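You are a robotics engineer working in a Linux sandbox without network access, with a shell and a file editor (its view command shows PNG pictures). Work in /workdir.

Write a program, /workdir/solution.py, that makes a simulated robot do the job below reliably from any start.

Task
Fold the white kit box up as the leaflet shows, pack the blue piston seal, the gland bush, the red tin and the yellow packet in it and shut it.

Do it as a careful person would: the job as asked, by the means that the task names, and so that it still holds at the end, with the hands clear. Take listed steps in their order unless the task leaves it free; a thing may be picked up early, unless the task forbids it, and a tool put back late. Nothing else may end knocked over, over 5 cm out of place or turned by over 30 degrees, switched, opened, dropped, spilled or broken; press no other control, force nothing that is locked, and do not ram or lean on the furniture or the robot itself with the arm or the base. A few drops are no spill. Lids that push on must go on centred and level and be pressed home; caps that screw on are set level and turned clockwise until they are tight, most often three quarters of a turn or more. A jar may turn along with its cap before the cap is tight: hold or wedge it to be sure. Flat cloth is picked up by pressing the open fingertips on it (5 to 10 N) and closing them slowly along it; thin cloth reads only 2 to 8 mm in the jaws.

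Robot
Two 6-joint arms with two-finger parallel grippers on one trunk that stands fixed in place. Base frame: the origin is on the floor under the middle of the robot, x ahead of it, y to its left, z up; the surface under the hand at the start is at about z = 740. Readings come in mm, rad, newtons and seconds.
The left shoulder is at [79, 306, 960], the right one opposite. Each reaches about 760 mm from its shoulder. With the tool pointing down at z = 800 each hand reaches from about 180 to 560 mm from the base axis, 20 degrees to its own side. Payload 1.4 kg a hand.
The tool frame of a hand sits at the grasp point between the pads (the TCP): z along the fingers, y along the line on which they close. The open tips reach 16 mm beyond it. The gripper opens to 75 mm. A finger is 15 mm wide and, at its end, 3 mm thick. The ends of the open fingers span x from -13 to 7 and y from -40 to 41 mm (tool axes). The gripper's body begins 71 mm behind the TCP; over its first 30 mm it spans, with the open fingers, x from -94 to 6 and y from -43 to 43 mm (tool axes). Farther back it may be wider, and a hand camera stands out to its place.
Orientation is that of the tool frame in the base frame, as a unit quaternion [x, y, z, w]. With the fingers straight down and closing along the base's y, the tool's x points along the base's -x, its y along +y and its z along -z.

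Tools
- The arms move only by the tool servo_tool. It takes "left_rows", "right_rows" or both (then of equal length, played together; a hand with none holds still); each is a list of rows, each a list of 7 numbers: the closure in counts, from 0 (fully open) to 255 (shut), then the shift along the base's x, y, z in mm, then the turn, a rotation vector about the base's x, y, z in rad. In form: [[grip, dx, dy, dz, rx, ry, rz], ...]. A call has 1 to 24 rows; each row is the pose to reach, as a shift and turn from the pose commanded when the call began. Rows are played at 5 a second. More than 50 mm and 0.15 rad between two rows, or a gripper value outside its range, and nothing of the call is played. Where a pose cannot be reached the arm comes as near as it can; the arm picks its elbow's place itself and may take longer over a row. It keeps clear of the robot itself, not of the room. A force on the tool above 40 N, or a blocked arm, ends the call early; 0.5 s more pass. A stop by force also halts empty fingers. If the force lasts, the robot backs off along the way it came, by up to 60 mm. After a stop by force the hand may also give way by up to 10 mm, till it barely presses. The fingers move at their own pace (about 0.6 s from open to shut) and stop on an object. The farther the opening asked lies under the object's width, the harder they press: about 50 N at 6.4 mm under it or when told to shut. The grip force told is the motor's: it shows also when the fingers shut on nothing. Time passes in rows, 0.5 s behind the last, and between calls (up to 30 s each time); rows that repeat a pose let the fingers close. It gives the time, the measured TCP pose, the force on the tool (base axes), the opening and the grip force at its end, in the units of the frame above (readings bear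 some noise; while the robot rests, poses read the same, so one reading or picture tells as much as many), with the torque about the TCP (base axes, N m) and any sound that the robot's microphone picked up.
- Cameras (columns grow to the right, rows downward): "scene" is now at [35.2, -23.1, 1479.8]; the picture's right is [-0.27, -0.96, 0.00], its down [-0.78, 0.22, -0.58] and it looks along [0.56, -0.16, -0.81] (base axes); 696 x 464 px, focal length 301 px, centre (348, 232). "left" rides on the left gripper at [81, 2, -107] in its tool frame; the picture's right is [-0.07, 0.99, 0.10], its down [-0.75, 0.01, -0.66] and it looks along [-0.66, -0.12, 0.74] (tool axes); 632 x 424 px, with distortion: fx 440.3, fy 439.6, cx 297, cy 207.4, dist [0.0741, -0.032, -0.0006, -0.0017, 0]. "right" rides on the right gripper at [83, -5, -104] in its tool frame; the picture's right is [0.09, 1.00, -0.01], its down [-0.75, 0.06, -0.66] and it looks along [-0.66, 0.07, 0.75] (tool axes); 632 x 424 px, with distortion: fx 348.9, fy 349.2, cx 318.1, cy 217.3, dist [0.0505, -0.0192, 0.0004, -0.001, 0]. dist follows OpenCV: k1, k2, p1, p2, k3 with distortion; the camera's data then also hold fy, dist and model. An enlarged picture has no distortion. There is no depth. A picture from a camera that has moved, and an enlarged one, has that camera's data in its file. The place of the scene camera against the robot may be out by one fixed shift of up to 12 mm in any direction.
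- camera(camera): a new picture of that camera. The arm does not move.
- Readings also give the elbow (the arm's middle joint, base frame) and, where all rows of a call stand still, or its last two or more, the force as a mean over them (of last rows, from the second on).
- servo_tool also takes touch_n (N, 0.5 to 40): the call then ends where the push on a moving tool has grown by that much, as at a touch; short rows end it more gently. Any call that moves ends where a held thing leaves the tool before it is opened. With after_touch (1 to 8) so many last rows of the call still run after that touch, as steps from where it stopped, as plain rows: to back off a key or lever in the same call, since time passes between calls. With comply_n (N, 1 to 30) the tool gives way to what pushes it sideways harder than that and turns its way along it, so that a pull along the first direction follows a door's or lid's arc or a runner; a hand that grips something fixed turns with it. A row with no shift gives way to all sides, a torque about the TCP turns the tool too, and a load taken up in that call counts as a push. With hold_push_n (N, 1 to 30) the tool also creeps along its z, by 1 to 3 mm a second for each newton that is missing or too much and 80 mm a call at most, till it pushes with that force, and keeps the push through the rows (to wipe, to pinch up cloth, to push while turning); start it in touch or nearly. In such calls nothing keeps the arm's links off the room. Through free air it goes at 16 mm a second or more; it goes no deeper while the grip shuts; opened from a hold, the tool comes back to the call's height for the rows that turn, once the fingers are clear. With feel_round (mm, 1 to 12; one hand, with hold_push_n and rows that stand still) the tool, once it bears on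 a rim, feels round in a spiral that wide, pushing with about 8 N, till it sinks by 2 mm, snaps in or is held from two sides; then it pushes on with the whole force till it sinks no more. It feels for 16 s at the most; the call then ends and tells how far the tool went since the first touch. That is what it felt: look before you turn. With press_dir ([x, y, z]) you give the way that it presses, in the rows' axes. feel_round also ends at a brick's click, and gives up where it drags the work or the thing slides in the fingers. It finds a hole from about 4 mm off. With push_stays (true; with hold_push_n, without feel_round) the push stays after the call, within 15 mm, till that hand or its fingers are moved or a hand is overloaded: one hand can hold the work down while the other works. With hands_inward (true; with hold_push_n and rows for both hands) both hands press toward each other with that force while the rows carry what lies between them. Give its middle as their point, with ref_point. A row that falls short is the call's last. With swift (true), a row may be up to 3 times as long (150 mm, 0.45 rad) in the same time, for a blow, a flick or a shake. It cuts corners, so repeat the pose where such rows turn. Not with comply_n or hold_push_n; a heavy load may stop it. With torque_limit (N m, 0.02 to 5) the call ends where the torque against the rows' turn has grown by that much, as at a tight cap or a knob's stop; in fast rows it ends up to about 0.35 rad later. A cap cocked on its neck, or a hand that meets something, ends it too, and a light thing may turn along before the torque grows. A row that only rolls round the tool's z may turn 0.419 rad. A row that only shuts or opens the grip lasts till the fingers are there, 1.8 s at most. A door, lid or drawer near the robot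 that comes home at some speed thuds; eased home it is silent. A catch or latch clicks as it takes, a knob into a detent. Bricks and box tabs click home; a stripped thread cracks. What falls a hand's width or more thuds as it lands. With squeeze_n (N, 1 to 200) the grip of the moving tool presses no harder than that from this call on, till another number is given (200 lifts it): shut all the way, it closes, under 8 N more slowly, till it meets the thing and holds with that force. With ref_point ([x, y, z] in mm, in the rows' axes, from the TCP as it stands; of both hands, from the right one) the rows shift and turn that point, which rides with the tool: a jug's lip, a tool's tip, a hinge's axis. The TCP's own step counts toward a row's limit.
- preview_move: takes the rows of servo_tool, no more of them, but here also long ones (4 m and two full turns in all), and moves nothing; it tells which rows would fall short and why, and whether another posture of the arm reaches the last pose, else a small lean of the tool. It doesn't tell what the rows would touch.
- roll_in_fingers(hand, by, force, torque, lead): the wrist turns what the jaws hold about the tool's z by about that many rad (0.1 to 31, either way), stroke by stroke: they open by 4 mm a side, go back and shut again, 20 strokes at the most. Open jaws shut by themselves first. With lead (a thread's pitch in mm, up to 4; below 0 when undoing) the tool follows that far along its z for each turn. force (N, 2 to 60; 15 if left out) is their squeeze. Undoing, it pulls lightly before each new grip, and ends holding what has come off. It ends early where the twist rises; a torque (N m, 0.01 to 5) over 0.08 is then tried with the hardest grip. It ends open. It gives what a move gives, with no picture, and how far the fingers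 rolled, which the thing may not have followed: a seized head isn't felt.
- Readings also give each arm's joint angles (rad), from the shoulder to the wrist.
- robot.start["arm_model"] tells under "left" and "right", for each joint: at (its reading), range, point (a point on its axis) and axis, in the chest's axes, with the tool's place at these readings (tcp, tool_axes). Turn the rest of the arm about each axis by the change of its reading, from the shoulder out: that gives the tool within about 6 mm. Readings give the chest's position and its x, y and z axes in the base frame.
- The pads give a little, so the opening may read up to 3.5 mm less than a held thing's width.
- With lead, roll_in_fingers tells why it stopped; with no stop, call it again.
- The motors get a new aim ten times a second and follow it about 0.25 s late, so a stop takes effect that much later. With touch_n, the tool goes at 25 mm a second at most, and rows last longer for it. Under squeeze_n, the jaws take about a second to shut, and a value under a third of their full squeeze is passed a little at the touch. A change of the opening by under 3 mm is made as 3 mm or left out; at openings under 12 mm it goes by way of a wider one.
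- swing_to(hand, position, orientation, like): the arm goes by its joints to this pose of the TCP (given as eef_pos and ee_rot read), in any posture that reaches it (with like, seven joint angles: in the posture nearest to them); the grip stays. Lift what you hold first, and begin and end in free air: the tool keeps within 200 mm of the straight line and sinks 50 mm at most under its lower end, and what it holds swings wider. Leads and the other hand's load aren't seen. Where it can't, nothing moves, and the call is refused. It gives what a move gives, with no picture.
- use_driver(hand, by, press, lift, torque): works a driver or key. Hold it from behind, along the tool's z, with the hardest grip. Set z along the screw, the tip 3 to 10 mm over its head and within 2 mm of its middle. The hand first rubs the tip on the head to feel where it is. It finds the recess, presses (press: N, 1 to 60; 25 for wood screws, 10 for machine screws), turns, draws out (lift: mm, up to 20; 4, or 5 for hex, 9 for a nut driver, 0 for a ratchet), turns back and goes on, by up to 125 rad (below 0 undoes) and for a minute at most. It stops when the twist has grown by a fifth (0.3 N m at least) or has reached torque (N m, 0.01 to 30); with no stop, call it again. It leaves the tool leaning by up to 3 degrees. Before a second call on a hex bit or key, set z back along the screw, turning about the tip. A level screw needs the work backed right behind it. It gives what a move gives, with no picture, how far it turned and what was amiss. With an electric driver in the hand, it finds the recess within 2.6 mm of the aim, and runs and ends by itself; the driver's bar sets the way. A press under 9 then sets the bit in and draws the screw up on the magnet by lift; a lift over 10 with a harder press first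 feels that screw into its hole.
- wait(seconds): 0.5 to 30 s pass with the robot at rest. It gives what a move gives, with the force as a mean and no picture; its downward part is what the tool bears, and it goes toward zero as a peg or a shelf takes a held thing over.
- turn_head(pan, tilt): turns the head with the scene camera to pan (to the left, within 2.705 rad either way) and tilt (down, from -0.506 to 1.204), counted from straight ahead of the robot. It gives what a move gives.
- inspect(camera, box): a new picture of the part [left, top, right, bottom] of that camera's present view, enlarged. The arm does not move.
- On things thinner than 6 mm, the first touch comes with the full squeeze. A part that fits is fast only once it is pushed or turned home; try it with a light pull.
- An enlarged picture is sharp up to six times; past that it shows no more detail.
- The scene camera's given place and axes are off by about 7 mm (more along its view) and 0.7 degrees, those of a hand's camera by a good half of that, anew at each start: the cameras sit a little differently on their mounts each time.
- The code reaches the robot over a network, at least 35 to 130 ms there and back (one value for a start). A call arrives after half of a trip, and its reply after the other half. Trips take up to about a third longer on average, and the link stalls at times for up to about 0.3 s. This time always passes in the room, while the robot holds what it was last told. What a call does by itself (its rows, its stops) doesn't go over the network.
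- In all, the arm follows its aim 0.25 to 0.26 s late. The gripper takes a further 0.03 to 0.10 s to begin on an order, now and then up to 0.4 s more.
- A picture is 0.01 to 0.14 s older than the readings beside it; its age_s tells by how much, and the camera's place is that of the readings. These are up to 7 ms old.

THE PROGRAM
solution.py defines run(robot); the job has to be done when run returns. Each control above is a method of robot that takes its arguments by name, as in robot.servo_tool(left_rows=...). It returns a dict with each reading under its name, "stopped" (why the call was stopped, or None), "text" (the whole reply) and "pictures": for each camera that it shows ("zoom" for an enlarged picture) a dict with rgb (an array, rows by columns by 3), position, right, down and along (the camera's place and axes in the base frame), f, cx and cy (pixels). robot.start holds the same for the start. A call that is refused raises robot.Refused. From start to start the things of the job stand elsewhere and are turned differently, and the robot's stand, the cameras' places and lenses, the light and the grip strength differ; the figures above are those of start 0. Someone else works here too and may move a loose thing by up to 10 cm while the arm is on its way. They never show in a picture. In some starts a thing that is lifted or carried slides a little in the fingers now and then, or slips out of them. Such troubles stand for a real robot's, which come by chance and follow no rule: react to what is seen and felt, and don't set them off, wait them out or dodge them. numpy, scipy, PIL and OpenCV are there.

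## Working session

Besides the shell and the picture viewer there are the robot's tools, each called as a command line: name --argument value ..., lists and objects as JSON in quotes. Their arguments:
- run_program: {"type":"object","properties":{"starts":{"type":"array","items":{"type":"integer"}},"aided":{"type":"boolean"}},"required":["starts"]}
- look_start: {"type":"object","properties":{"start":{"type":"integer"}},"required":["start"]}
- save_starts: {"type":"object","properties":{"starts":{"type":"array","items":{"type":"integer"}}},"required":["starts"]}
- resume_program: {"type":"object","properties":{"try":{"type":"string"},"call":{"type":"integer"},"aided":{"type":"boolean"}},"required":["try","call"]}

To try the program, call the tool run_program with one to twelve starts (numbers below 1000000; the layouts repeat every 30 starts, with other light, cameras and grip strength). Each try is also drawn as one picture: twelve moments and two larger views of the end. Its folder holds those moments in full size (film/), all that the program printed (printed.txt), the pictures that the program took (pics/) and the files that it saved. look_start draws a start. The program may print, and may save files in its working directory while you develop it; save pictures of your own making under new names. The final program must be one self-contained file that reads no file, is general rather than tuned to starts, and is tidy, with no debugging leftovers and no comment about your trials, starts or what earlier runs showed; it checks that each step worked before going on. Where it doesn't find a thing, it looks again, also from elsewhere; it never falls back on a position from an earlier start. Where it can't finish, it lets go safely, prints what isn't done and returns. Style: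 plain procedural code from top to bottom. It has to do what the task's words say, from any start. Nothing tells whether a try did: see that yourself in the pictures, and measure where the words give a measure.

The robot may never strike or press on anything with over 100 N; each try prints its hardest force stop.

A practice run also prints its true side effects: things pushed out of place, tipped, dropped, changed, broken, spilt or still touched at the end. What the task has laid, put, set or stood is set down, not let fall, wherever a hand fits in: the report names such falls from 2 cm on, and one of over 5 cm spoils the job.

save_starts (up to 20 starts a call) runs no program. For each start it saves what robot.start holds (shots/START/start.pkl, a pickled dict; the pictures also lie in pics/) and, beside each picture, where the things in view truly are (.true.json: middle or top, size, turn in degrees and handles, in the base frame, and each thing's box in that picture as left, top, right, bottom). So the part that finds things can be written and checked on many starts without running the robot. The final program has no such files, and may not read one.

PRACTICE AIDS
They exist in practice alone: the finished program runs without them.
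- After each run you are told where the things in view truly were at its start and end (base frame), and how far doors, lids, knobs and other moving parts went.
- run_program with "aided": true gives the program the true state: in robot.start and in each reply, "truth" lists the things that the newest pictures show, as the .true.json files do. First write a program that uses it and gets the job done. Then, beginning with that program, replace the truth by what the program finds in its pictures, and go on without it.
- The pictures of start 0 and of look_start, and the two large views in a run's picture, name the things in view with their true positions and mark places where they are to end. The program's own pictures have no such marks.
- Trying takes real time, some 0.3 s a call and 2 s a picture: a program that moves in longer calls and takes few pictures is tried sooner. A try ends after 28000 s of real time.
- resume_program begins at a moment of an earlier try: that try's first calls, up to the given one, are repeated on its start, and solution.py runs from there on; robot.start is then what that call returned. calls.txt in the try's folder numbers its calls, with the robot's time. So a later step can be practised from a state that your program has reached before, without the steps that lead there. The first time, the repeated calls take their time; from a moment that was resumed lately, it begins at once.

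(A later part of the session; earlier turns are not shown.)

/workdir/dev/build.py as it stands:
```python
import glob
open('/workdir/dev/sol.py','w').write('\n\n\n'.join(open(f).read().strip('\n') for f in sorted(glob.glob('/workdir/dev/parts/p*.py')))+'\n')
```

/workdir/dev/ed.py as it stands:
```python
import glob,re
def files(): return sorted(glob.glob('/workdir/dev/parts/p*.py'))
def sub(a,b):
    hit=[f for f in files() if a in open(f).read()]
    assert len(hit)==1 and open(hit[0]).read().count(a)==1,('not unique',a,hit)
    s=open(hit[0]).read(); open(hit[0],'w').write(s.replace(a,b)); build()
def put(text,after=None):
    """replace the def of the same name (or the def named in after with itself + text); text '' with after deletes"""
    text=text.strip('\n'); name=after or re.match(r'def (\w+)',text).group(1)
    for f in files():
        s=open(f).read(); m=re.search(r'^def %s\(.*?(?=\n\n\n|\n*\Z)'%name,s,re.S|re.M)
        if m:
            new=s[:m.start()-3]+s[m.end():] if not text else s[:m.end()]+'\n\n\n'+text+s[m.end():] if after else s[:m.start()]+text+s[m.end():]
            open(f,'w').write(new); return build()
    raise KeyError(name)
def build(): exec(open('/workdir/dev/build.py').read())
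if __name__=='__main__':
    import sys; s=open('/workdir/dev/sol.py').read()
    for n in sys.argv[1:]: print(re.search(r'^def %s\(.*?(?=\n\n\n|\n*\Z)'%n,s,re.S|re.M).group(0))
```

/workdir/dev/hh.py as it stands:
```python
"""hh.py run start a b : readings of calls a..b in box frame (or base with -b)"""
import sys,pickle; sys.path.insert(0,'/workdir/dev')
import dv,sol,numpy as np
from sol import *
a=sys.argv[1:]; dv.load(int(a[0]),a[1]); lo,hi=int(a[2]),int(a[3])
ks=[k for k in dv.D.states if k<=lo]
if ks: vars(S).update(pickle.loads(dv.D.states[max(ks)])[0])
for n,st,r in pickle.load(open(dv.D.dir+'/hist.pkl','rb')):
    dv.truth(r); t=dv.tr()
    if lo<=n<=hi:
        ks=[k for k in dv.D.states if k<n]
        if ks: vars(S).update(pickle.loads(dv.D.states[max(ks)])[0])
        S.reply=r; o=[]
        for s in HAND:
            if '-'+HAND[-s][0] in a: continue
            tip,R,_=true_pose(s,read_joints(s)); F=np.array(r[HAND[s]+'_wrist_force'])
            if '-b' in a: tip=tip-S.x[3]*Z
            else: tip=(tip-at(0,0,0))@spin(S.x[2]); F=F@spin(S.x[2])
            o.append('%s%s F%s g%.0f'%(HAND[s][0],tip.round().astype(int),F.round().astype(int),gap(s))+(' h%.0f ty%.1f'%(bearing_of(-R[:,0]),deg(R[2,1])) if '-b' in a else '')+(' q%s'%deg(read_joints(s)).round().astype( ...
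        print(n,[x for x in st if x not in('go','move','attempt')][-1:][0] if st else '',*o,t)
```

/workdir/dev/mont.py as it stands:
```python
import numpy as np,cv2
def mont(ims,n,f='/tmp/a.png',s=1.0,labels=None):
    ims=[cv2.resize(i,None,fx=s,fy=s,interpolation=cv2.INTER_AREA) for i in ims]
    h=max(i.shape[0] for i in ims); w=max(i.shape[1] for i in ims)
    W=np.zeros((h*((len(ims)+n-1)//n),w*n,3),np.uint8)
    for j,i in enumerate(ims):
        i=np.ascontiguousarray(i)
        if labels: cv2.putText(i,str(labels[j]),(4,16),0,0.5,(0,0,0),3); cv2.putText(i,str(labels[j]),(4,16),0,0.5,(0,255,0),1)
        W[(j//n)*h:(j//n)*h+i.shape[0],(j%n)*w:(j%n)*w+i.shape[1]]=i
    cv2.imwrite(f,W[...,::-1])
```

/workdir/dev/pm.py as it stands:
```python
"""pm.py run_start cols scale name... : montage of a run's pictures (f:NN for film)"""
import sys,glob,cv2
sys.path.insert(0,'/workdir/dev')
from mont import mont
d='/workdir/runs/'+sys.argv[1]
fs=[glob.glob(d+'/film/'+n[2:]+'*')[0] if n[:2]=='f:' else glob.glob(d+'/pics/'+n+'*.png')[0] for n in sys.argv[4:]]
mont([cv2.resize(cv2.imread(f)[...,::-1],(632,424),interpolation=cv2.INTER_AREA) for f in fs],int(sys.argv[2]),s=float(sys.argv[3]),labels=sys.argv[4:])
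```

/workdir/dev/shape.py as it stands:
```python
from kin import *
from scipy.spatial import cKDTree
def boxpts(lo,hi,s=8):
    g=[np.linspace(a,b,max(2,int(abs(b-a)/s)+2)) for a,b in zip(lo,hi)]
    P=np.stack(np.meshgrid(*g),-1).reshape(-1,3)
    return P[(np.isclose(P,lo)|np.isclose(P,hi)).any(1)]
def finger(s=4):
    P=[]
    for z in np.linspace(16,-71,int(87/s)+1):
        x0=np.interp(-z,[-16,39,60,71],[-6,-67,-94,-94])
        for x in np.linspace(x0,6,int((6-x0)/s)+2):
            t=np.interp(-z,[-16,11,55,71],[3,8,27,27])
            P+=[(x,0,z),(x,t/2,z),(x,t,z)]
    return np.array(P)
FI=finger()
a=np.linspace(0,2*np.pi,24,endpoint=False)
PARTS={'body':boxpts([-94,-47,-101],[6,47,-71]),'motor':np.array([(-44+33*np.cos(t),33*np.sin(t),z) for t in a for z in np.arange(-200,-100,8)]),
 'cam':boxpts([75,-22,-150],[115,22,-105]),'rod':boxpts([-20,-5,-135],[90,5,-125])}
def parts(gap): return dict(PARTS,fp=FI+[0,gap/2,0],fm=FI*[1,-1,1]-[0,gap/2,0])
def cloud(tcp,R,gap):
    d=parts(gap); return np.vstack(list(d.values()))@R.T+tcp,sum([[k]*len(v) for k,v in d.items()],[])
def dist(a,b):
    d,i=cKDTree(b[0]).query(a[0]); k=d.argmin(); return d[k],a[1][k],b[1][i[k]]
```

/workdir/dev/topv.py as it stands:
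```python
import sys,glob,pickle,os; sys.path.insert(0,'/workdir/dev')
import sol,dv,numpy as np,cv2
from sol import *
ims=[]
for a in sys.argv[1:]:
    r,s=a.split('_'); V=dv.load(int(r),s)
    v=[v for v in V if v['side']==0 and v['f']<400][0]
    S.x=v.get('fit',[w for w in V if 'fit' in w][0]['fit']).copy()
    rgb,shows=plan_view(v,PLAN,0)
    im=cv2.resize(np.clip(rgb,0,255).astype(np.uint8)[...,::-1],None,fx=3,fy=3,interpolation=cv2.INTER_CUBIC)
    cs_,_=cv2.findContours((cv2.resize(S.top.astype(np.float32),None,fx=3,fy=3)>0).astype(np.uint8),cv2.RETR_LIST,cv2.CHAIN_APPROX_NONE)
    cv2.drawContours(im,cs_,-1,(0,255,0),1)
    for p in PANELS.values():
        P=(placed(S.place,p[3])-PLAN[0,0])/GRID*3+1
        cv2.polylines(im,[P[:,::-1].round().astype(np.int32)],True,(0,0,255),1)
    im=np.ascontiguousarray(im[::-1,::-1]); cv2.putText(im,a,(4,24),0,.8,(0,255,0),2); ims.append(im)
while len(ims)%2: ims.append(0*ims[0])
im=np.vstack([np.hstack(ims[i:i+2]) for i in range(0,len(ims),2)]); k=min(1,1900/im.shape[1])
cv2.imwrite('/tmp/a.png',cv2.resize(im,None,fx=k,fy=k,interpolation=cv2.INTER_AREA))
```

View /tmp/a.png

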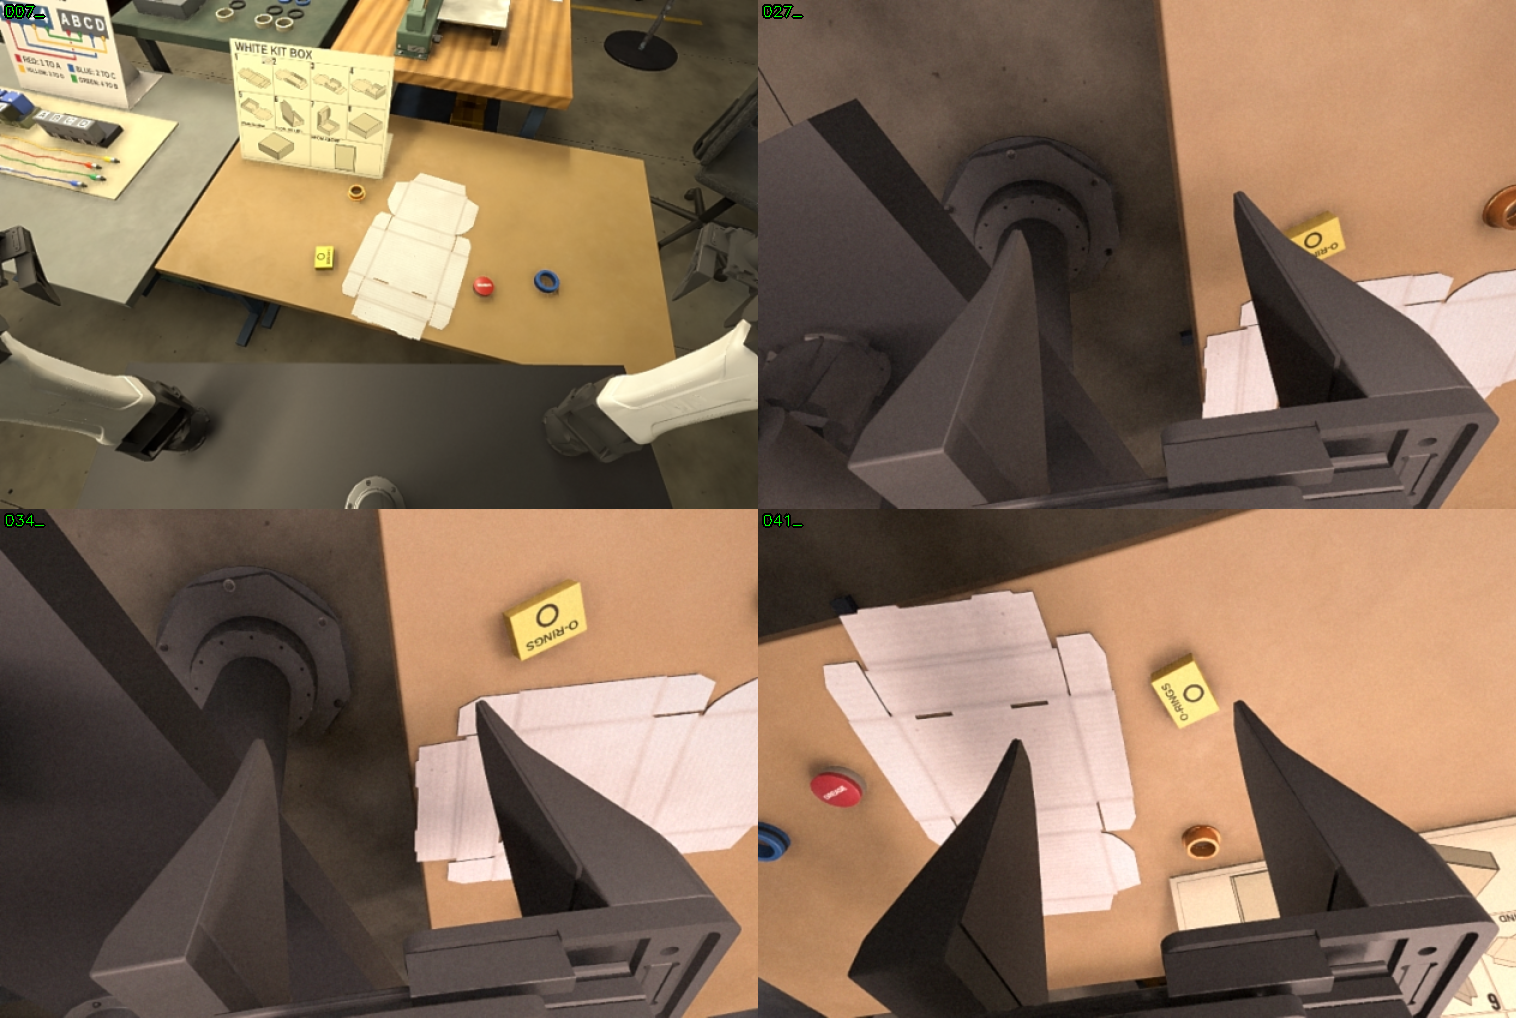

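```bash
cd /workdir; cat dev/vp.py; echo ----; cat dev/col.py | head -30; echo ----; sed -n 445,503p dev/sol.py; sed -n 862,872p dev/sol.py; cat runs/118_start183/pics/034_left.json; ls shots/3 shots/3/pics
```

```text
"""vp.py name run start n ... : draw part estimate on hand views"""
import sys,pickle; sys.path.insert(0,'/workdir/dev')
import dv,sol,numpy as np,cv2
from sol import *
from mont import mont
name=[k for k in SPOTS if k[0]==sys.argv[1]][0]; ims=[]
for a in sys.argv[2:]:
    run,start,n=map(int,a.split(',')); V=dv.load(run,start); v=[v for v in V if v['n']<=n and v['side']][-1]; S.x=v['x']
    t=v['T'][name]['centre']; p=see_parts(v,t[:2],(140,140)).get(name); print(v['n'],t,p); im=v['rgb'].copy()
    if p is not None:
        for z in (0,18):
            for u in project(v,*camera_pose(v,S.x),np.array([above(p[0]+23*cs(k),p[1]+23*sn(k),z) for k in range(0,360,15)])): cv2.circle(im,tuple(u.astype(int).tolist()),1,(255,0,0),-1)
    ims.append(im)
mont(ims,3,s=.8)
----
from shape import *
import shape
PA={k:v[::3] for k,v in PARTS.items()}; F0=FI[::4]
def armcloud(m,q,gap):
    p,R,P,A,F=fk(m,q,True); d=dict(PA,fp=F0+[0,gap/2,0],fm=F0*[1,-1,1]-[0,gap/2,0]); out=[(k,v@R.T+p,0) for k,v in d.items()]
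    w1=F[3][0]@(m['tcp']+m['R']@[-44,0,-240])+F[3][1]; w2=p+R@[-44,0,-166]; z=unit(w2-w1); x=np.cross(A[3],z)
    out+=[('fore',np.linspace(P[2],w1,8),38),('w1',[w1+15*z],53),('w5',[w1-60*x+77*z],38),('w6',[w2+57*R[:,2]],44)]
    return np.vstack([o[1] for o in out]),np.concatenate([[o[2]]*len(o[1]) for o in out]),np.array(sum([[o[0]]*len(o[1]) for o in out],[]))
def adist(a,b):
    best=(1e9,)
    for r in np.unique(b[1]):
        j=np.where(b[1]==r)[0]; d,i=cKDTree(b[0][j]).query(a[0]); d=d-r-a[1]; k=d.argmin(); best=min(best,(round(d[k]),str(a[2][k]),str(b[2][j[i[k]]])))
    return best
def sub(a,ks):
    j=np.isin(a[2],ks); return a[0][j],a[1][j],a[2][j]
def body(a):
    P=a[0]; d=np.hypot(np.maximum(P[:,0]-145,0),np.maximum(P[:,2]-870,0))
    d=np.minimum(d,np.hypot(np.maximum(np.hypot(P[:,0]-79,abs(P[:,1])-306)-70,0),np.maximum(P[:,2]-990,0)))-a[1]; d[a[2]=='fore']=999
    return round(d.min()),str(a[2][d.argmin()])
----
def picture_axes(picture):
    return Rotation.from_matrix(np.c_[picture["right"], picture["down"], picture["along"]]).as_matrix()


def camera_pose(view, x, wobble=None):
    """The true place and axes of the camera that took a view; its wobble is what is off in this view alone."""
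    s, wobble = view["side"], view.get("wobble", np.zeros(6)) if wobble is None else wobble
    if s:
        (tip, R, _), c = true_pose(s, view["q"], x), x[ARM[s]]
        eye, R = tip + R @ (S.mount[s][0] - TIP + c[11:14]), R @ rot(rad(c[14:17])) @ S.mount[s][1]
    else:
        eye, R = view["position"] + x[SCENE][:3], rot(rad(x[SCENE][3:])) @ view["axes"]
    return eye + wobble[:3], rot(rad(wobble[3:])) @ R


def project(view, eye, R, P):
    """The pixels of points; what lies behind or far beside the camera lands outside the picture."""
    D = (P - eye) @ R
    x, y = (D[..., i] / np.maximum(D[..., 2], 1) for i in (0, 1))
    if "dist" in view:
        k1, k2, p1, p2 = view["dist"][:4]
        r = np.minimum(x * x + y * y, 2)
        k = 1 + k1 * r + k2 * r * r
        x, y = x * k + 2 * p1 * x * y + p2 * (r + 2 * x * x), y * k + p1 * (r + 2 * y * y) + 2 * p2 * x * y
    return np.stack([view["cx"] + view["f"] * x, view["cy"] + view.get("fy", view["f"]) * y], -1)


def in_picture(view, u, margin=5):
    return ((u > margin) & (u < np.array(view["rgb"].shape[1::-1]) - 1 - margin)).all(-1)


def take(s, points=None):
    """A view from a hand's camera or, for s = 0, from the scene camera, enlarged round the points if given."""
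    name = HAND.get(s, "scene")
    if points is None:
        view = dict(call("camera", camera=name)["pictures"][name])
    else:
        u = project(S.overview, *camera_pose(S.overview, S.x), points)
        size = np.array(S.overview["rgb"].shape[1::-1])
        half = size * np.clip(((np.ptp(u, axis=0) + 16) / size).max(), 1 / 6, .9) / 2
        middle = np.clip((u.min(0) + u.max(0)) / 2, half, size - half)
        view = dict(call("inspect", camera=name, box=np.r_[middle - half, middle + half].tolist())["pictures"]["zoom"])
    view.update(side=s, axes=picture_axes(view), balls=np.vstack([arm_balls(k, k == s) for k in HAND]))
    if s:
        R = view["axes"] @ S.mount[s][1].T
        view["q"] = inverse(s, view["position"] - R @ S.mount[s][0], R, read_joints(s))[0]
        view["load"] = norm(S.arm[s]["push"])
    return view


def channels(view):
    """How white and how warm each pixel is: shaded card can be as dark as the table, but not as coloured."""
    if "channels" not in view:
        rgb = cv2.GaussianBlur(view["rgb"].astype(np.float32), (0, 0), .9)
        view["channels"] = np.dstack([np.log(.7 * rgb.min(2) + .3 * rgb.mean(2) + 25),
                                      1.5 * np.log((rgb[..., 0] + 25) / (rgb[..., 2] + 25))])
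    return view["channels"]



# How each part looks, and how that varies: its hue, its colour's strength, how much darker it is
# in the middle, its width and how much of its bounding box it fills.
PARTS = {
    "yellow packet": ([48, .75, .21, 49, .93], [6, .3, .1, 5, .04]),
    "blue piston seal": ([-146, .7, .25, 47, .81], [8, .25, .35, 5, .025]),
    "red tin": ([5, 1.05, .09, 45, .81], [7, .3, .07, 5, .025]),
    "gland bush": ([28, .65, .62, 42, .8], [6, .25, .25, 4, .025]),
}
FLAT = 18  # the height of a part that lies flat
PACKET = "yellow packet"
{"position": [315.6, 298.1, 1101.7], "right": [0.9069, -0.4208, 0.0216], "down": [-0.3768, -0.7873, 0.4881], "along": [-0.1884, -0.4508, -0.8725], "f": 352.0, "cx": 306.3, "cy": 211.5, "fy": 351.7, "dist": [0.0951, -0.0322, 0.0006, -0.0009, 0], "model": "radial", "age_s": 0.041}shots/3:
pics
start.pkl

shots/3/pics:
000_left.json
000_left.png
000_left.true.json
000_right.json
000_right.png
000_right.true.json
000_scene.json
000_scene.png
000_scene.true.json
```

```bash
cd /workdir && ls runs/118_start156/pics | grep -v json | awk -F_ '$1+0>690 && $1+0<790' | tr '\n' ' '; python3 dev/ed.py posture settle approach look_closely check_grip pick put carry_in let_go pack move
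```

```text
703_zoom.png 704_right.png 718_zoom.png 719_left.png 720_right.png 721_zoom.png 732_left.png 737_left.png 778_zoom.png 779_zoom.png 780_scene.png 787_left.png def posture(s, tip, R):
    """Joint angles for a pose with the tool downward, and by how many degrees they miss its axes."""
    bearing = bearing_of(tip[:2] - 200 * R[:2, 2] - shoulder(s))
    roll = wrap(bearing - bearing_of(-R[:, 0]))
    return true_inverse(s, tip, R, rad([s * bearing, 25, 100, 55, 90, s * np.clip(roll, -110, 110)]))
def settle(s, goal=None):
    """Make up for what friction has left between the fingertips and their goal, and give the new aim."""
    tip, R = aim(s)
    goal = tip if goal is None else goal
    for _ in range(2):
        if norm(goal - tip_now(s)) > 2.5:
            tip = tip + np.clip(.8 * (goal - tip_now(s)), -6, 6)
            go(s, (tip, R))
    return tip
def approach(s, name, place, leans=(15, 0, 28, -15, -27, 40, -36, -45), across=None, limit=np.inf):
    """The tool axes with which a part is best taken or put at a place, across a given heading if any."""
    tip, options = above(*place[:2], 5), []
    others = np.array([p[:2] for k, p in S.parts.items() if k != name]).reshape(-1, 2)
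    free, bearing = free_room(), bearing_of(place[:2] - shoulder(s))
    for rank, lean in enumerate(leans):
        for turn in range(0, 360, 15):
            heading = turn + (bearing if across is None else across)
            R = upright(heading, lean)
            cost = 15 * rank + abs(wrap(heading - bearing)) / 4
            if across is not None:
                cost += {0: 0, 15: 50, 30: 150, 90: 120}.get(min(turn % 180, -turn % 180), np.inf)
            foremost = tip + (CORNERS[::5] - 190 * Z * (lean < 0)) @ R.T
            cost += np.clip(15 - free[cells(foremost)], 0, 60).sum() * (cs(heading) > -.2)
            for finger in (tip - 42 * R[:, 1], tip + 42 * R[:, 1]):
                cost += 4 * np.maximum(45 - norm(others - finger[:2], axis=1), 0).sum()
            options.append((cost, R))
    for cost, R in sorted(options, key=lambda option: option[0]):
        if cost < limit and all(trunk_room(s, p, R) > 0 and posture(s, p, R)[1] < 2 for p in (tip, tip + 35 * Z)):
            return R
def look_closely(s, name):
    """Hover near a part till the hand's camera shows it where it was expected; a finger may hide it at first."""
    sidesteps = [0, 35, -35]
    for _ in range(6):
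        place = S.parts[name]
        way = place[:2] - shoulder(s)
        short = max(0, norm(way) - 440)
        spot = np.maximum(shoulder(s) + np.clip(norm(way), 160, 440) * unit(way), [205, -np.inf])
        R = approach(s, name, spot, (0, -15, -27, -36), None if short else long_side(name))
        if R is None or not sidesteps:
            break
        R = upright(bearing_of(way)) if short else R
        tip = above(*spot + sidesteps[0] * R[:2, 1], 70 + .2 * short)
        while trunk_room(s, tip, R) < 0:
            tip[0] += 5
        go(s, *rise(s, 70))
        travel(s, tip + R[:, 0] * min(trunk_room(s, tip, R), 30), R, 75)
        S.parts[name] = see_parts(take(s), place[:2], (140, 140)).get(name, place)
        if S.parts[name] is place:
            sidesteps.pop(0)
            continue
        S.fallen.discard(name)
        if S.parts[name][3] > FLAT:
            lay_flat(s, name)
        elif norm(S.parts[name][:2] - place[:2]) < 20 and not sidesteps[0]:
            return
        sidesteps = [0, 35, -35]
    S.fallen.add(name)
    raise Stuck(f"the {name} is not where it was seen")
def check_grip(s, name):
    if not 24 < gap(s) < 68:
        S.fallen.add(name)
        raise Stuck(f"the {name} is not in the jaws")
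def pick(s, name, R):
    """Set the open fingertips on the table round a part, raise them a little and grip it gently."""
    goal = above(*S.parts[name][:2] - 2 * R[:2, 0], 0)
    travel(s, goal + 55 * Z, R, 75)
    go(s, (goal + 30 * Z, R), speed=12)
    tip = settle(s) - 30 * Z
    go(s, *[(tip + z * Z, R) for z in (12, 7, 3, 0)], (tip, R, 75, -6 * Z), speed=10, ramp=2)
    goal[2] = tip_now(s)[2] + 7
    go(s, (goal + 2 * Z, R), ramp=6)
    tip = settle(s, goal)
    go(s, *[(tip + z * Z, R, 0) for z in (0, 0, 0, 0, 0, 0, 0, 1, 2, 3)], squeeze_n=9)
    check_grip(s, name)
    S.held[s] = name
def put(s, name, tip, R, height, shove=0):
    """Carry a part at a height to its place, lower it, shove it along by so much, set it down and let go."""
    go(s, *rise(s, height), speed=20)
    travel(s, above(*tip[:2], height), R, speed=30)
    check_grip(s, name)
    go(s, (np.r_[settle(s)[:2], tip[2] + 24], R), speed=15)
    down = settle(s, tip + 24 * Z) - 22 * Z
    check_grip(s, name)
    go(s, (down, R), (down + shove, R), speed=8)
    down = settle(s, tip + shove + 2 * Z) - 2 * Z
    go(s, *[(down, R, 0, -2.5 * Z)] * 2)
    check_grip(s, name)
    go(s, *[(down, R, min(75, gap(s) + 14))] * 3, squeeze_n=200)
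    del S.held[s]
    go(s, *rise(s, 75), speed=20)
    S.parts[name] = np.array([*tip[:2], bearing_of(R[:, 0]), FLAT])
def carry_in(name, spot):
    """Take a part from the table and set it down in the tray."""
    s, (x, y) = hand_for(name), spot
    lean = 15 * (y > 0)
    stand_back(-s)
    look_closely(s, name)
    for _ in range(3):
        if from_box()[cells(S.parts[name])] < 60:
            draw_off(s, name)
            look_closely(s, name)
    if approach(s, name, S.parts[name], [lean], long_side(name), 100) is None:
        set_aside(name, work_room(S.x))
        look_closely(s, name)
    R = approach(s, name, S.parts[name], [lean], long_side(name))
    if R is None:
        raise Stuck(f"the {name} is out of reach")
    pick(s, name, R)
    go(s, *rise(s, 42), speed=20)
    beside = max((at(s * 185, ahead, 48) for ahead in (-10, 10, 30)), key=lambda p: min(S.top[cells(p)], 30))
    travel(s, beside, upright(S.x[2] + 90, lean), speed=30)
    check_grip(s, name)
    look()
    put(s, name, at(x, y, 11), upright(S.x[2] + 90, lean), 64, along(0, 7 * (y < 0), 0))
    go(s, (at(s * 185, -10, 80), aim(s)[1]))
def let_go():
    """Stop pushing with both hands at once, set down what is held, open the jaws, draw them back and lift them."""
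    for s in HAND:
        try:
            pushing = {k: [aim(k)] for k in HAND if S.arm[k]["push"].any()}
            if pushing:
                move(pushing, ramp=6)
            tip, R = aim(s)
            if S.held.pop(s, None) and gap(s) > 20:
                tip = above(*tip[:2], 8)
                go(s, (tip, R), speed=12)
            go(s, *[(tip, R, min(75, gap(s) + 14))] * 3, (tip - 40 * R[:, 2], R), speed=15, ramp=6, squeeze_n=200)
            go(s, *rise(s, 90), speed=15)
            command_afresh(s)
        except (Stuck, S.robot.Refused) as trouble:
            print("while letting go:", trouble)
def pack(name):
    taken = see_packed()
    for _ in range(6):
        if not attempt(carry_in, name, free_spot(name, taken)):
            clear_view(-1, 1)
            look()
        if see_packed().sum() > taken.sum() + 250:
            return
        find_parts([name])
    raise Stuck(f"the {name} cannot be brought into the box")
def move(paths, speed=40, ramp=3, **options):
    """Play the hands' paths together, leaving out a few rows if need be; speed is in mm a row, ramp in N a row."""
    states, hands, stops, left_out = plan(paths, speed, ramp), list(paths), 0, 0
    at_rest = {s: read_pose(s) for s in HAND if s not in paths}
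    while states:
        rows, index = make_rows(states, hands)
        short = re.search(r"row (\d+): ([^;]*)", call("preview_move", **rows)["text"])
        if short:
            del states[index[int(short.group(1)) - 1]]
            left_out += 1
            if left_out > 5:
                raise Stuck(short.group(2))
            continue
        stopped = call("servo_tool", **rows, **options)["stopped"]
        row = re.search(r"row (\d+)", stopped or "")
        j = index[min(len(index), int(row.group(1))) - 1] if row else index[-1]
        S.arm, states = {s: dict(a) for s, a in states[j].items()}, states[j + (not stopped):]
        if stopped:
            hands, stops, options, S.unsure = list(HAND), stops + 1, {}, set(HAND)
            for s in HAND:
                S.arm[s]["command"] = at_rest.get(s, read_pose(s))
            stuck = "left the tool" not in stopped or stops > 5
            for s in HAND if stuck else at_rest if stops == 3 else ():
                S.arm[s].update(q=read_joints(s), push=0 * Z)
                states = [{**state, s: S.arm[s]} for state in states]
            if stuck:
                raise Stuck(stopped)
    for s in S.unsure & set(paths):
        if S.arm[s]["gap"] > 70 and aim(s)[0][2] > S.x[TABLE] + 60:
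            command_afresh(s)
```

```bash
cd /workdir && python3 dev/pm.py 118_start156 2 1.0 732_ 737_ 780_ 787_ ; sed -n 700,765p runs/118_start156/calls.txt | grep -v preview | tr '\n' ';'; cat dev/full.py
```

```text
701 701.4 s servo_tool;703 702.4 s servo_tool;705 703.3 s servo_tool;707 704.3 s servo_tool;709 708.8 s servo_tool;711 710.2 s servo_tool;713 712.1 s servo_tool;715 713.5 s servo_tool;717 716.1 s servo_tool;719 717.8 s servo_tool;720 718.6 s swing_to;722 720.6 s servo_tool;723 721.4 s swing_to;725 722.6 s servo_tool;726 723.4 s swing_to;728 726.0 s servo_tool;729 726.1 s inspect;730 726.6 s inspect;731 726.7 s camera;733 728.4 s servo_tool;735 731.6 s servo_tool;737 733.2 s servo_tool;738 733.3 s camera;740 734.6 s servo_tool;742 736.1 s servo_tool;743 736.3 s camera;745 737.5 s servo_tool;747 739.1 s servo_tool;748 739.2 s camera;750 741.2 s servo_tool;752 742.4 s servo_tool;753 743.2 s swing_to;755 745.2 s servo_tool;757 746.3 s servo_tool;758 747.1 s swing_to;760 751.0 s servo_tool;762 752.5 s servo_tool;763 752.6 s inspect;764 753.2 s inspect;765 753.3 s camera;import sys; sys.path.insert(0,'/workdir/dev')
import sol,dv
from dv import *
def run(robot): main(robot,go)
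def go():
    table_hooks(); fold_hooks(); lift_hooks(); sol.run(S.robot)
```

View /tmp/a.png

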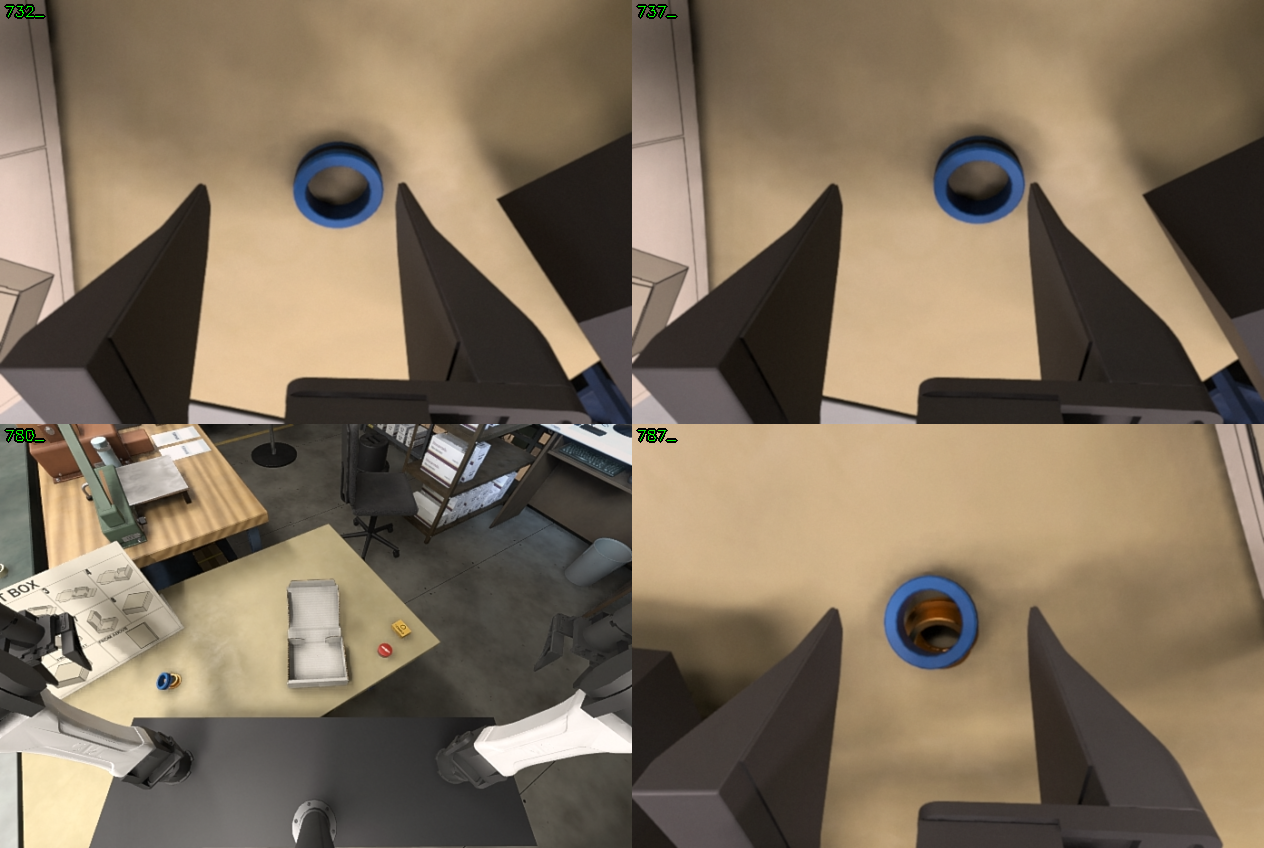

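```bash
cd /workdir && cp dev/full.py solution.py
```

```text
(no output)
```

run_program --starts '[156,183]' --aided true

```text
start 156: the program ran to its end; ended at 962 s after 1001 calls; force stops 0; side effects: none; picture: runs/119_start156/film.png
truly, at the start (base frame, mm): white kit box middle [310.0, 225.0, 746.0], turned -68.0 degrees; blue piston seal middle [187.0, 499.0, 752.0], turned 3.0 degrees; white kit box inside top [312.0, 225.0, 747.0], turned -68.0 degrees; gland bush middle [292.0, 428.0, 753.0], turned -78.0 degrees; red tin middle [342.0, -154.0, 753.0], turned 55.0 degrees; yellow packet middle [426.0, -30.0, 753.0], turned 45.0 degrees; white kit box left side middle [270.0, 326.0, 746.0], turned to 0.0 degrees (shut 90.0, open 0.0); white kit box left back ear middle [359.0, 361.0, 746.0], turned to 0.0 degrees (shut 90.0, open 0.0); white kit box right front ear middle [258.0, 87.0, 746.0], turned to -0.0 degrees (shut 90.0, open 0.0); white kit box back wall middle [400.0, 260.0, 746.0], turned to -0.0 degrees (shut 90.0, open 0.0); white kit box left front ear middle [178.0, 290.0, 746.0], turned to -0.0 degrees (shut 90.0, open 0.0); white kit box left lid wing middle [451.0, 387.0, 746.0], turned to 0.0 degrees (shut 90.0, open 0.0); white kit box right side middle [350.0, 123.0, 746.0], turned to 0.0 degrees (shut 90.0, open 0.0); white kit box front wall middle [220.0, 189.0, 746.0], turned to -0.0 degrees (shut 90.0, open 0.0); white kit box lid middle [485.0, 294.0, 746.0], turned to 0.0 degrees (shut 90.0, open 0.0); white kit box wall top middle [196.0, 180.0, 746.0], turned to -0.0 degrees (shut 90.0, open 0.0)
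truly, at the end (base frame, mm): white kit box middle [347.0, 4.0, 746.0], turned -90.0 degrees; white kit box inside top [349.0, 4.0, 747.0], turned -90.0 degrees; leaflet middle [416.0, 667.0, 877.0], turned -52.0 degrees
truly, parts that move: white kit box left side turns from 90 (shut) to 0 (open) degrees: 0 at the start, 0 to 160.9 on the way, 91.6 at the end; white kit box left back ear turns from 90 (shut) to 0 (open) degrees: 0 at the start, -78.5 to 172 on the way, 89.5 at the end; white kit box right front ear turns from 90 (shut) to 0 (open) degrees: -0 at the start, -78.3 to 172 on the way, 89.6 at the end; white kit box back wall turns from 90 (shut) to 0 (open) degrees: -0 at the start, -1.1 to 90.5 on the way, 88 at the end; white kit box left front ear turns from 90 (shut) to 0 (open) degrees: -0 at the start, -78.5 to 172 on the way, 89.6 at the end; white kit box left lid wing turns from 90 (shut) to 0 (open) degrees: 0 at the start, 0 to 172 on the way, 93.2 at the end; white kit box right side turns from 90 (shut) to 0 (open) degrees: 0 at the start, 0 to 160.8 on the way, 89.9 at the end; white kit box front wall turns from 90 (shut) to 0 (open) degrees: -0 at the start, -0 to 90.6 on the way, 89.4 at the end

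start 183: the program ran to its end; ended at 901 s after 950 calls; force stops 0; side effects: none; picture: runs/119_start183/film.png
truly, at the start (base frame, mm): white kit box middle [428.0, -78.0, 732.0], turned -111.0 degrees; blue piston seal middle [380.0, -400.0, 739.0], turned 100.0 degrees; white kit box inside top [429.0, -78.0, 733.0], turned -111.0 degrees; gland bush middle [646.0, 59.0, 740.0], turned -36.0 degrees; red tin middle [365.0, -248.0, 739.0], turned 91.0 degrees; yellow packet middle [439.0, 130.0, 739.0], turned -179.0 degrees; white kit box inner wall middle [289.0, -24.0, 732.0], turned to -0.0 degrees (shut 90.0, open 0.0); white kit box wall top middle [313.0, -33.0, 732.0], turned to -0.0 degrees (shut 90.0, open 0.0); white kit box front wall middle [337.0, -43.0, 732.0], turned to -0.0 degrees (shut 90.0, open 0.0); white kit box left front ear middle [374.0, 60.0, 732.0], turned to -0.0 degrees (shut 90.0, open 0.0); white kit box right side middle [388.0, -179.0, 732.0], turned to 0.0 degrees (shut 90.0, open 0.0); white kit box right front ear middle [296.0, -144.0, 732.0], turned to -0.0 degrees (shut 90.0, open 0.0); white kit box right back ear middle [478.0, -214.0, 732.0], turned to 0.0 degrees (shut 90.0, open 0.0); white kit box left side middle [467.0, 24.0, 732.0], turned to 0.0 degrees (shut 90.0, open 0.0); white kit box back wall middle [518.0, -112.0, 732.0], turned to -0.0 degrees (shut 90.0, open 0.0); white kit box right lid wing middle [570.0, -239.0, 732.0], turned to 0.0 degrees (shut 90.0, open 0.0)
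truly, at the end (base frame, mm): white kit box middle [329.0, -67.0, 732.0], turned -93.0 degrees; white kit box inside top [331.0, -67.0, 733.0], turned -93.0 degrees; white kit box right side middle [325.0, -153.0, 755.0], turned to 90.0 degrees (shut 90.0, open 0.0); white kit box right lid wing middle [330.0, -148.0, 756.0], turned to 94.3 degrees (shut 90.0, open 0.0)
truly, parts that move: white kit box inner wall turns from 90 (shut) to 0 (open) degrees: -0 at the start, -5.3 to 110.2 on the way, 92.3 at the end; white kit box wall top turns from 90 (shut) to 0 (open) degrees: -0 at the start, -0.2 to 96.2 on the way, 86.8 at the end; white kit box front wall turns from 90 (shut) to 0 (open) degrees: -0 at the start, -0 to 90.6 on the way, 89.4 at the end; white kit box left front ear turns from 90 (shut) to 0 (open) degrees: -0 at the start, -78.9 to 172 on the way, 89.6 at the end; white kit box right side turns from 90 (shut) to 0 (open) degrees: 0 at the start, 0 to 161.4 on the way, 90 at the end; white kit box right front ear turns from 90 (shut) to 0 (open) degrees: -0 at the start, -78.9 to 172 on the way, 89.6 at the end; white kit box right back ear turns from 90 (shut) to 0 (open) degrees: 0 at the start, -78.9 to 172 on the way, 89.4 at the end; white kit box left side turns from 90 (shut) to 0 (open) degrees: 0 at the start, 0 to 161.1 on the way, 90.8 at the end
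```

```bash
cd /workdir && cp dev/cand_118.py solution.py; grep -n -E "STOP|PRINT|close|pick|put |SHORT" runs/119_start156/log.txt | grep -v "left the tool" | cut -c1-200; cat runs/119_start183/log.txt | cut -c1-200 | head; df -h /workdir | tail -1; du -sh runs shots
```

```text
5:33 close r [ 4.7 -0.3] [135.0, 18.0]
6:49 pick t44 [310, 225, -68, 0]  | r e[ 0 -6 -2] F[0 0 1] g44
7:65 put [ 404.  -224.  -167.5   18. ] [ 404. -220.   41.]
8:70 close y [ 4.4 -0.6] [45.0, 18.0]
9:84 pick t71 [310, 225, -68, 0]  | r e[ 1 -5 -5] F[0 0 1] g38
10:106 put [ 476.  -288.  -148.3   18. ] [ 477. -282.   32.]
65:707 close b [-12.5   3.8] [45.0, 18.0]
66:712 close b [0. 0.] [45.0, 18.0]
67:728 pick t725 [357, -2, -91, 0] B36 Lid0 LW94 RW93 | l e[ 2 -3 -1] F[-1  1  1] g49
68:STOP 732 stopped in row 6 (left hand): the arm was blocked (forearm on something outside); the commanded pose is now th
70:PRINT carry_in: stopped in row 6 (left hand): the arm was blocked (forearm on something outside); the commanded pose is now the measured one
74:755 close b [-8.1  7.5] [26.57, 18.0]
75:771 pick t761 [357, -2, -91, 0]  | l e[ 2 -3 -1] F[0 0 1] g49
77:794 put [384.6 -34.5 179.6  18. ] [ 377.  -35. -134.]
78:805 close g [-2.2  4.5] [116.57, 18.0]
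79:821 pick t802 [358, -1, -91, 0]  | l e[ 4 -6 -3] F[0 0 2] g37
81:846 put [388.1  35.1 179.6  18. ] [394.  30. 176.]
82:859 close r [-5.   7.5] [90.0, 18.0]
83:875 pick t845 [358, -1, -91, 0]  | r e[-1 -4 -2] F[0 0 1] g44
85:896 put [319.6 -40.5 179.7  18. ] [331. -45.  27.]
86:905 close y [-6.2  5.9] [33.69, 18.0]
87:919 pick t879 [357, -2, -90, 0]  | r e[ 1 -4 -5] F[0 0 2] g38
89:938 put [330.5  37.5 179.9  18. ] [345.  35.   0.]
92:PRINT The box is folded, packed and shut.
5 blank 0.96 [ 429.   -76.7 -111.2]
31 place [ 440. -130.  -96.] [('y', [-20.0, 42.0], 18.0), ('b', [4.0, 2.0], 18.0), ('r', [4.0, 0.0], 18.0), ('g', [-4.0, 1.0], 18.0)]
52 close r [-0.9 -7.8] [135.0, 18.0]
68 pick t59 [428, -78, -111, 0]  | r e[ 3 -5 -2] F[0 0 1] g45
86 put [ 308.  -340.   140.9   18. ] [ 305. -335.   42.]
96 close g [  8.3 -19.8] [153.43, 18.0]
110 pick t93 [428, -78, -111, 0]  | l e[-1 -2  0] F[ 0  1 -1] g49
128 put [432.  268.  175.1  18. ] [401. 281. -33.]
140 slide -90 [ 416.6 -129.   -96. ]
142 blank 0.97 [ 419.4 -135.5 -101.3]
/dev/vda        252G   19G   63G  23% /
17G	runs
145M	shots
```

```bash
cd /workdir && sed -n 66,73p runs/119_start156/log.txt | cut -c1-260; python3 dev/hh.py 119 156 705 778 -l -b -q | cut -c1-170; grep -h "blocked (" runs/*/log.txt | sed 's/.*blocked (//; s/).*//' | sort | uniq -c; for f in runs/0[89]*/log.txt runs/1*/log.txt; do grep -H "blocked (" $f | cut -c1-170; done | tail -20; python3 dev/topv.py 119_156 119_183; python3 dev/ed.py trunk_room upright spot_aside set_aside arm_balls
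```

```text
712 close b [0. 0.] [45.0, 18.0]
728 pick t725 [357, -2, -91, 0] B36 Lid0 LW94 RW93 | l e[ 2 -3 -1] F[-1  1  1] g49
STOP 732 stopped in row 6 (left hand): the arm was blocked (forearm on something outside); the commanded pose is now th
NOTE 732 the left forearm leant on something, up to 19 N
PRINT carry_in: stopped in row 6 (left hand): the arm was blocked (forearm on something outside); the commanded pose is now the measured one
NOTE 734 the left forearm leant on something, up to 13 N
748 look t742 0.79 [-8.1  2.8  0.6] I101/93
750 place [430.   0. -96.] [('b', [-4.0, 6.0], 18.0)]
706 travel l[212 498  70] F[ 0  2 -1] g75 h144 ty-0.0 q[-63   7 134  37  90  80] [357, -2, -91, 0] 
709 look_closely l[212 498  70] F[ 1  1 -1] g75 h144 ty-0.0 q[-63   7 134  37  90  80] [357, -2, -91, 0] 
711 travel l[213 502  70] F[-1  0  0] g75 h145 ty-0.3 q[-63   8 133  37  90  81] [357, -2, -91, 0] 
714 travel l[179 505  56] F[ 0 -1  0] g75 h69 ty2.9 q[-61  38 103  62  90   6] [357, -2, -91, 0] 
716 travel l[174 508  55] F[-1 -2  0] g75 h61 ty0.2 q[-61  41 100  64  90  -1] [357, -2, -91, 0] 
718 pick l[173 505  30] F[1 1 2] g75 h61 ty0.2 q[-61  44 102  60  90  -1] [357, -2, -91, 0] 
720 pick l[172 506   8] F[ 1  1 12] g75 h61 ty0.1 q[-61  48 101  56  90  -2] [357, -2, -91, 0] 
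722 pick l[171 503  15] F[ 0  1 -1] g75 h61 ty0.2 q[-61  47 101  58  90  -1] [357, -2, -91, 0] 
724 settle l[177 513  16] F[-2 -3  2] g75 h61 ty0.3 q[-61  47  99  58  90  -1] [357, -2, -91, 0] 
726 settle l[172 503  13] F[ 1  2 -2] g75 h61 ty0.2 q[-61  47 102  57  90  -1] [357, -2, -91, 0] 
728 pick l[172 503  17] F[ 0  1 -1] g49 h61 ty0.3 q[-61  46 102  57  90  -1] [357, -2, -91, 0] 
730 put l[174 505  41] F[ 1  0 -1] g49 h61 ty0.3 q[-61  42 101  61  90  -1] [357, -2, -91, 0] 
732 travel l[267 461  45] F[1 0 0] g49 h39 ty-0.0 q[-38  46  94  65  89  -1] [357, -2, -91, 0] 
734 let_go l[265 459  25] F[0 1 7] g50 h38 ty-0.2 q[-38  49  94  62  89  -1] [357, -2, -91, 0] 
736 let_go l[280 469  44] F[-1  0  0] g64 h38 ty-0.4 q[-38  49  88  67  89  -1] [357, -2, -91, 0] 
738 let_go l[281 469  89] F[0 1 0] g64 h38 ty-0.3 q[-38  44  85  75  89  -1] [357, -2, -91, 0] 
739 let_go l[283 470  92] F[-2 -2  0] g64 h38 ty-0.4 q[-38  44  84  76  89  -1] [357, -2, -91, 0] 
741 let_go l[283 471  92] F[-1 -1 -1] g64 h38 ty-0.3 q[-38  44  84  76  89  -1] [357, -2, -91, 0] 
742 let_go l[283 471  92] F[ 0  0 -1] g64 h38 ty-0.3 q[-38  44  84  76  89  -1] [357, -2, -91, 0] 
744 let_go l[283 471  92] F[-1 -1 -1] g64 h38 ty-0.3 q[-38  44  84  76  89  -1] [357, -2, -91, 0] 
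745 let_go l[283 471  92] F[-1  0 -1] g64 h38 ty-0.3 q[-38  44  84  76  89  -1] [357, -2, -91, 0] 
747 clear_view l[220 521 220] F[1 2 1] g64 h30 ty0.0 q[-51   9  95  74  90 -22] [357, -2, -91, 0] 
752 look_closely l[220 521 220] F[1 1 1] g64 h30 ty-0.1 q[-51   9  94  74  90 -22] [357, -2, -91, 0] 
754 travel l[283 431  68] F[1 1 1] g75 h112 ty0.5 q[-40  11 130  38  89  70] [357, -2, -91, 0] 
757 travel l[263 468  54] F[1 2 0] g75 h114 ty-0.2 q[-39  10 134  30 104  74] [357, -2, -91, 0] 
759 pick l[260 467  28] F[-1  0  1] g75 h114 ty0.5 q[-39  14 136  24 104  74] [357, -2, -91, 0] 
761 settle l[263 468  29] F[ 0 -1 -1] g75 h114 ty0.6 q[-39  15 135  25 104  74] [357, -2, -91, 0] 
763 pick l[262 469   6] F[-5  0 18] g75 h115 ty0.3 q[-39  19 137  18 104  74] [357, -2, -91, 0] 
765 pick l[260 468  14] F[ 1  0 -2] g75 h115 ty0.7 q[-39  17 137  21 104  74] [357, -2, -91, 0] 
767 settle l[266 471  16] F[-1  0  1] g75 h115 ty-0.1 q[-39  17 136  21 104  74] [357, -2, -91, 0] 
769 settle l[262 469  12] F[1 0 0] g75 h115 ty0.0 q[-39  18 137  19 104  74] [357, -2, -91, 0] 
771 pick l[260 467  14] F[ 0  0 -2] g49 h115 ty0.5 q[-39  17 137  20 104  74] [357, -2, -91, 0] 
773 carry_in l[264 469  42] F[ 0  0 -2] g49 h115 ty-0.1 q[-39  12 135  27 104  74] [357, -2, -91, 0] 
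775 travel l[349 265  46] F[-2  0 -1] g49 h29 ty-0.1 q[  7  15 130  22  97  34] [357, -2, -91, 0] 
777 travel l[340 187  47] F[-1  0  0] g49 h-0 ty0.4 q[ 23  15 129  20  95  21] [357, -2, -91, 0] 
      4 forearm on something outside
      6 hand on something outside
runs/084_start14/log.txt:STOP 534 stopped in row 3 (left hand): the arm was blocked (forearm on something outside); the commanded pose is now th
runs/084_start14/log.txt:PRINT twist_wings: stopped in row 3 (left hand): the arm was blocked (forearm on something outside); the commanded pose is now the measured one
runs/119_start156/log.txt:STOP 732 stopped in row 6 (left hand): the arm was blocked (forearm on something outside); the commanded pose is now th
runs/119_start156/log.txt:PRINT carry_in: stopped in row 6 (left hand): the arm was blocked (forearm on something outside); the commanded pose is now the measured one
def trunk_room(s, tip, R):
    """By how much a hand clears the robot's trunk and its shoulder."""
    P = tip + CORNERS @ R.T
    return min(norm(np.maximum(P * [1, -s, 1] - [145, 465, 870], 0), axis=1).min(),
               norm(P[:, :2] - shoulder(s), axis=1).min() - 90) - 28
def upright(heading, lean=0):
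    """Tool axes pointing down, leaning toward the heading, with the camera looking that way."""
    return spin(heading) @ axes([sn(lean), 0, -cs(lean)], [-1, 0, 0])
def spot_aside(s, name, needed, lean):
    """A bare spot for a part: within easy reach, well inside the table and outside the room that the box needs."""
    way = PLAN - shoulder(s)
    wrist = PLAN + (100 + 290 * max(0, -sn(lean))) * unit(way)
    lack = [2 * (50 - S.top), (80 - S.top) / 2, depth(needed) + 45, abs(norm(way, axis=2) - 335) - 85,
            270 - PLAN[..., 0], (10 - S.top[cells(wrist)]) / 8, 120 + s * PLAN[..., 1]]
    lack += [95 - norm(PLAN - p[:2], axis=2) for k, p in S.parts.items() if k != name]
    detour = norm(PLAN - S.parts[name][:2], axis=2) + norm(PLAN - [360, -s * 330], axis=2)
    return PLAN.reshape(-1, 2)[(20 * np.maximum(lack, 0).sum(0) + detour).argmin()]
def set_aside(name, needed):
    """Move a part to a bare spot, first drawing it out to where the jaws can take it."""
    s = hand_for(name)
    for _ in range(5):
        look_closely(s, name)
        R = approach(s, name, S.parts[name], across=long_side(name))
        if R is not None:
            lean = deg(np.arcsin(-R[2, 0]))
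            spot = spot_aside(s, name, needed, lean)
            Q = approach(s, name, spot, [lean])
            if Q is None:
                break
            pick(s, name, R)
            put(s, name, above(*spot, 8), Q, 42)
            return
        (draw_near if S.parts[name][0] > 280 else sweep_out)(s, name)
    raise Stuck(f"the {name} is out of reach")
def arm_balls(s, own_camera=False):
    """Balls (x, y, z, radius) that cover an arm."""
    tip, R, joints = true_pose(s, read_joints(s))
    balls = [(-44, 0, -120, 62), (-44, 0, -170, 50), (-44, 0, -215, 52), (-44, 0, -255, 62)]
    if not own_camera:
        balls += [(95, 0, -143, 34), (55, 0, -146, 18), (25, 0, -146, 18)]
    for x, y, z, r in [(0, 2, -4, 9), (-4, 3, -15, 13), (-12, 4, -30, 21), (-8, 8, -50, 20), (-38, 8, -52, 24),
                       (-12, 12, -76, 26), (-62, 12, -80, 32)]:
        balls += [(x, k * (y + gap(s) / 2), z, r) for k in (-1, 1)]
    balls = np.array(balls, float)
    balls[:, :3] = tip + balls[:, :3] @ R.T
    links = np.vstack([np.linspace(joints[1], joints[2], 8), np.linspace(joints[2], joints[3], 8)])
    wrist = balls[1, :3] - 60 * unit(np.cross(forward(s, read_joints(s))[3][3], R[:, 2]))
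    return np.vstack([balls, np.c_[links, [66] * 16], [*wrist, 48]])
```

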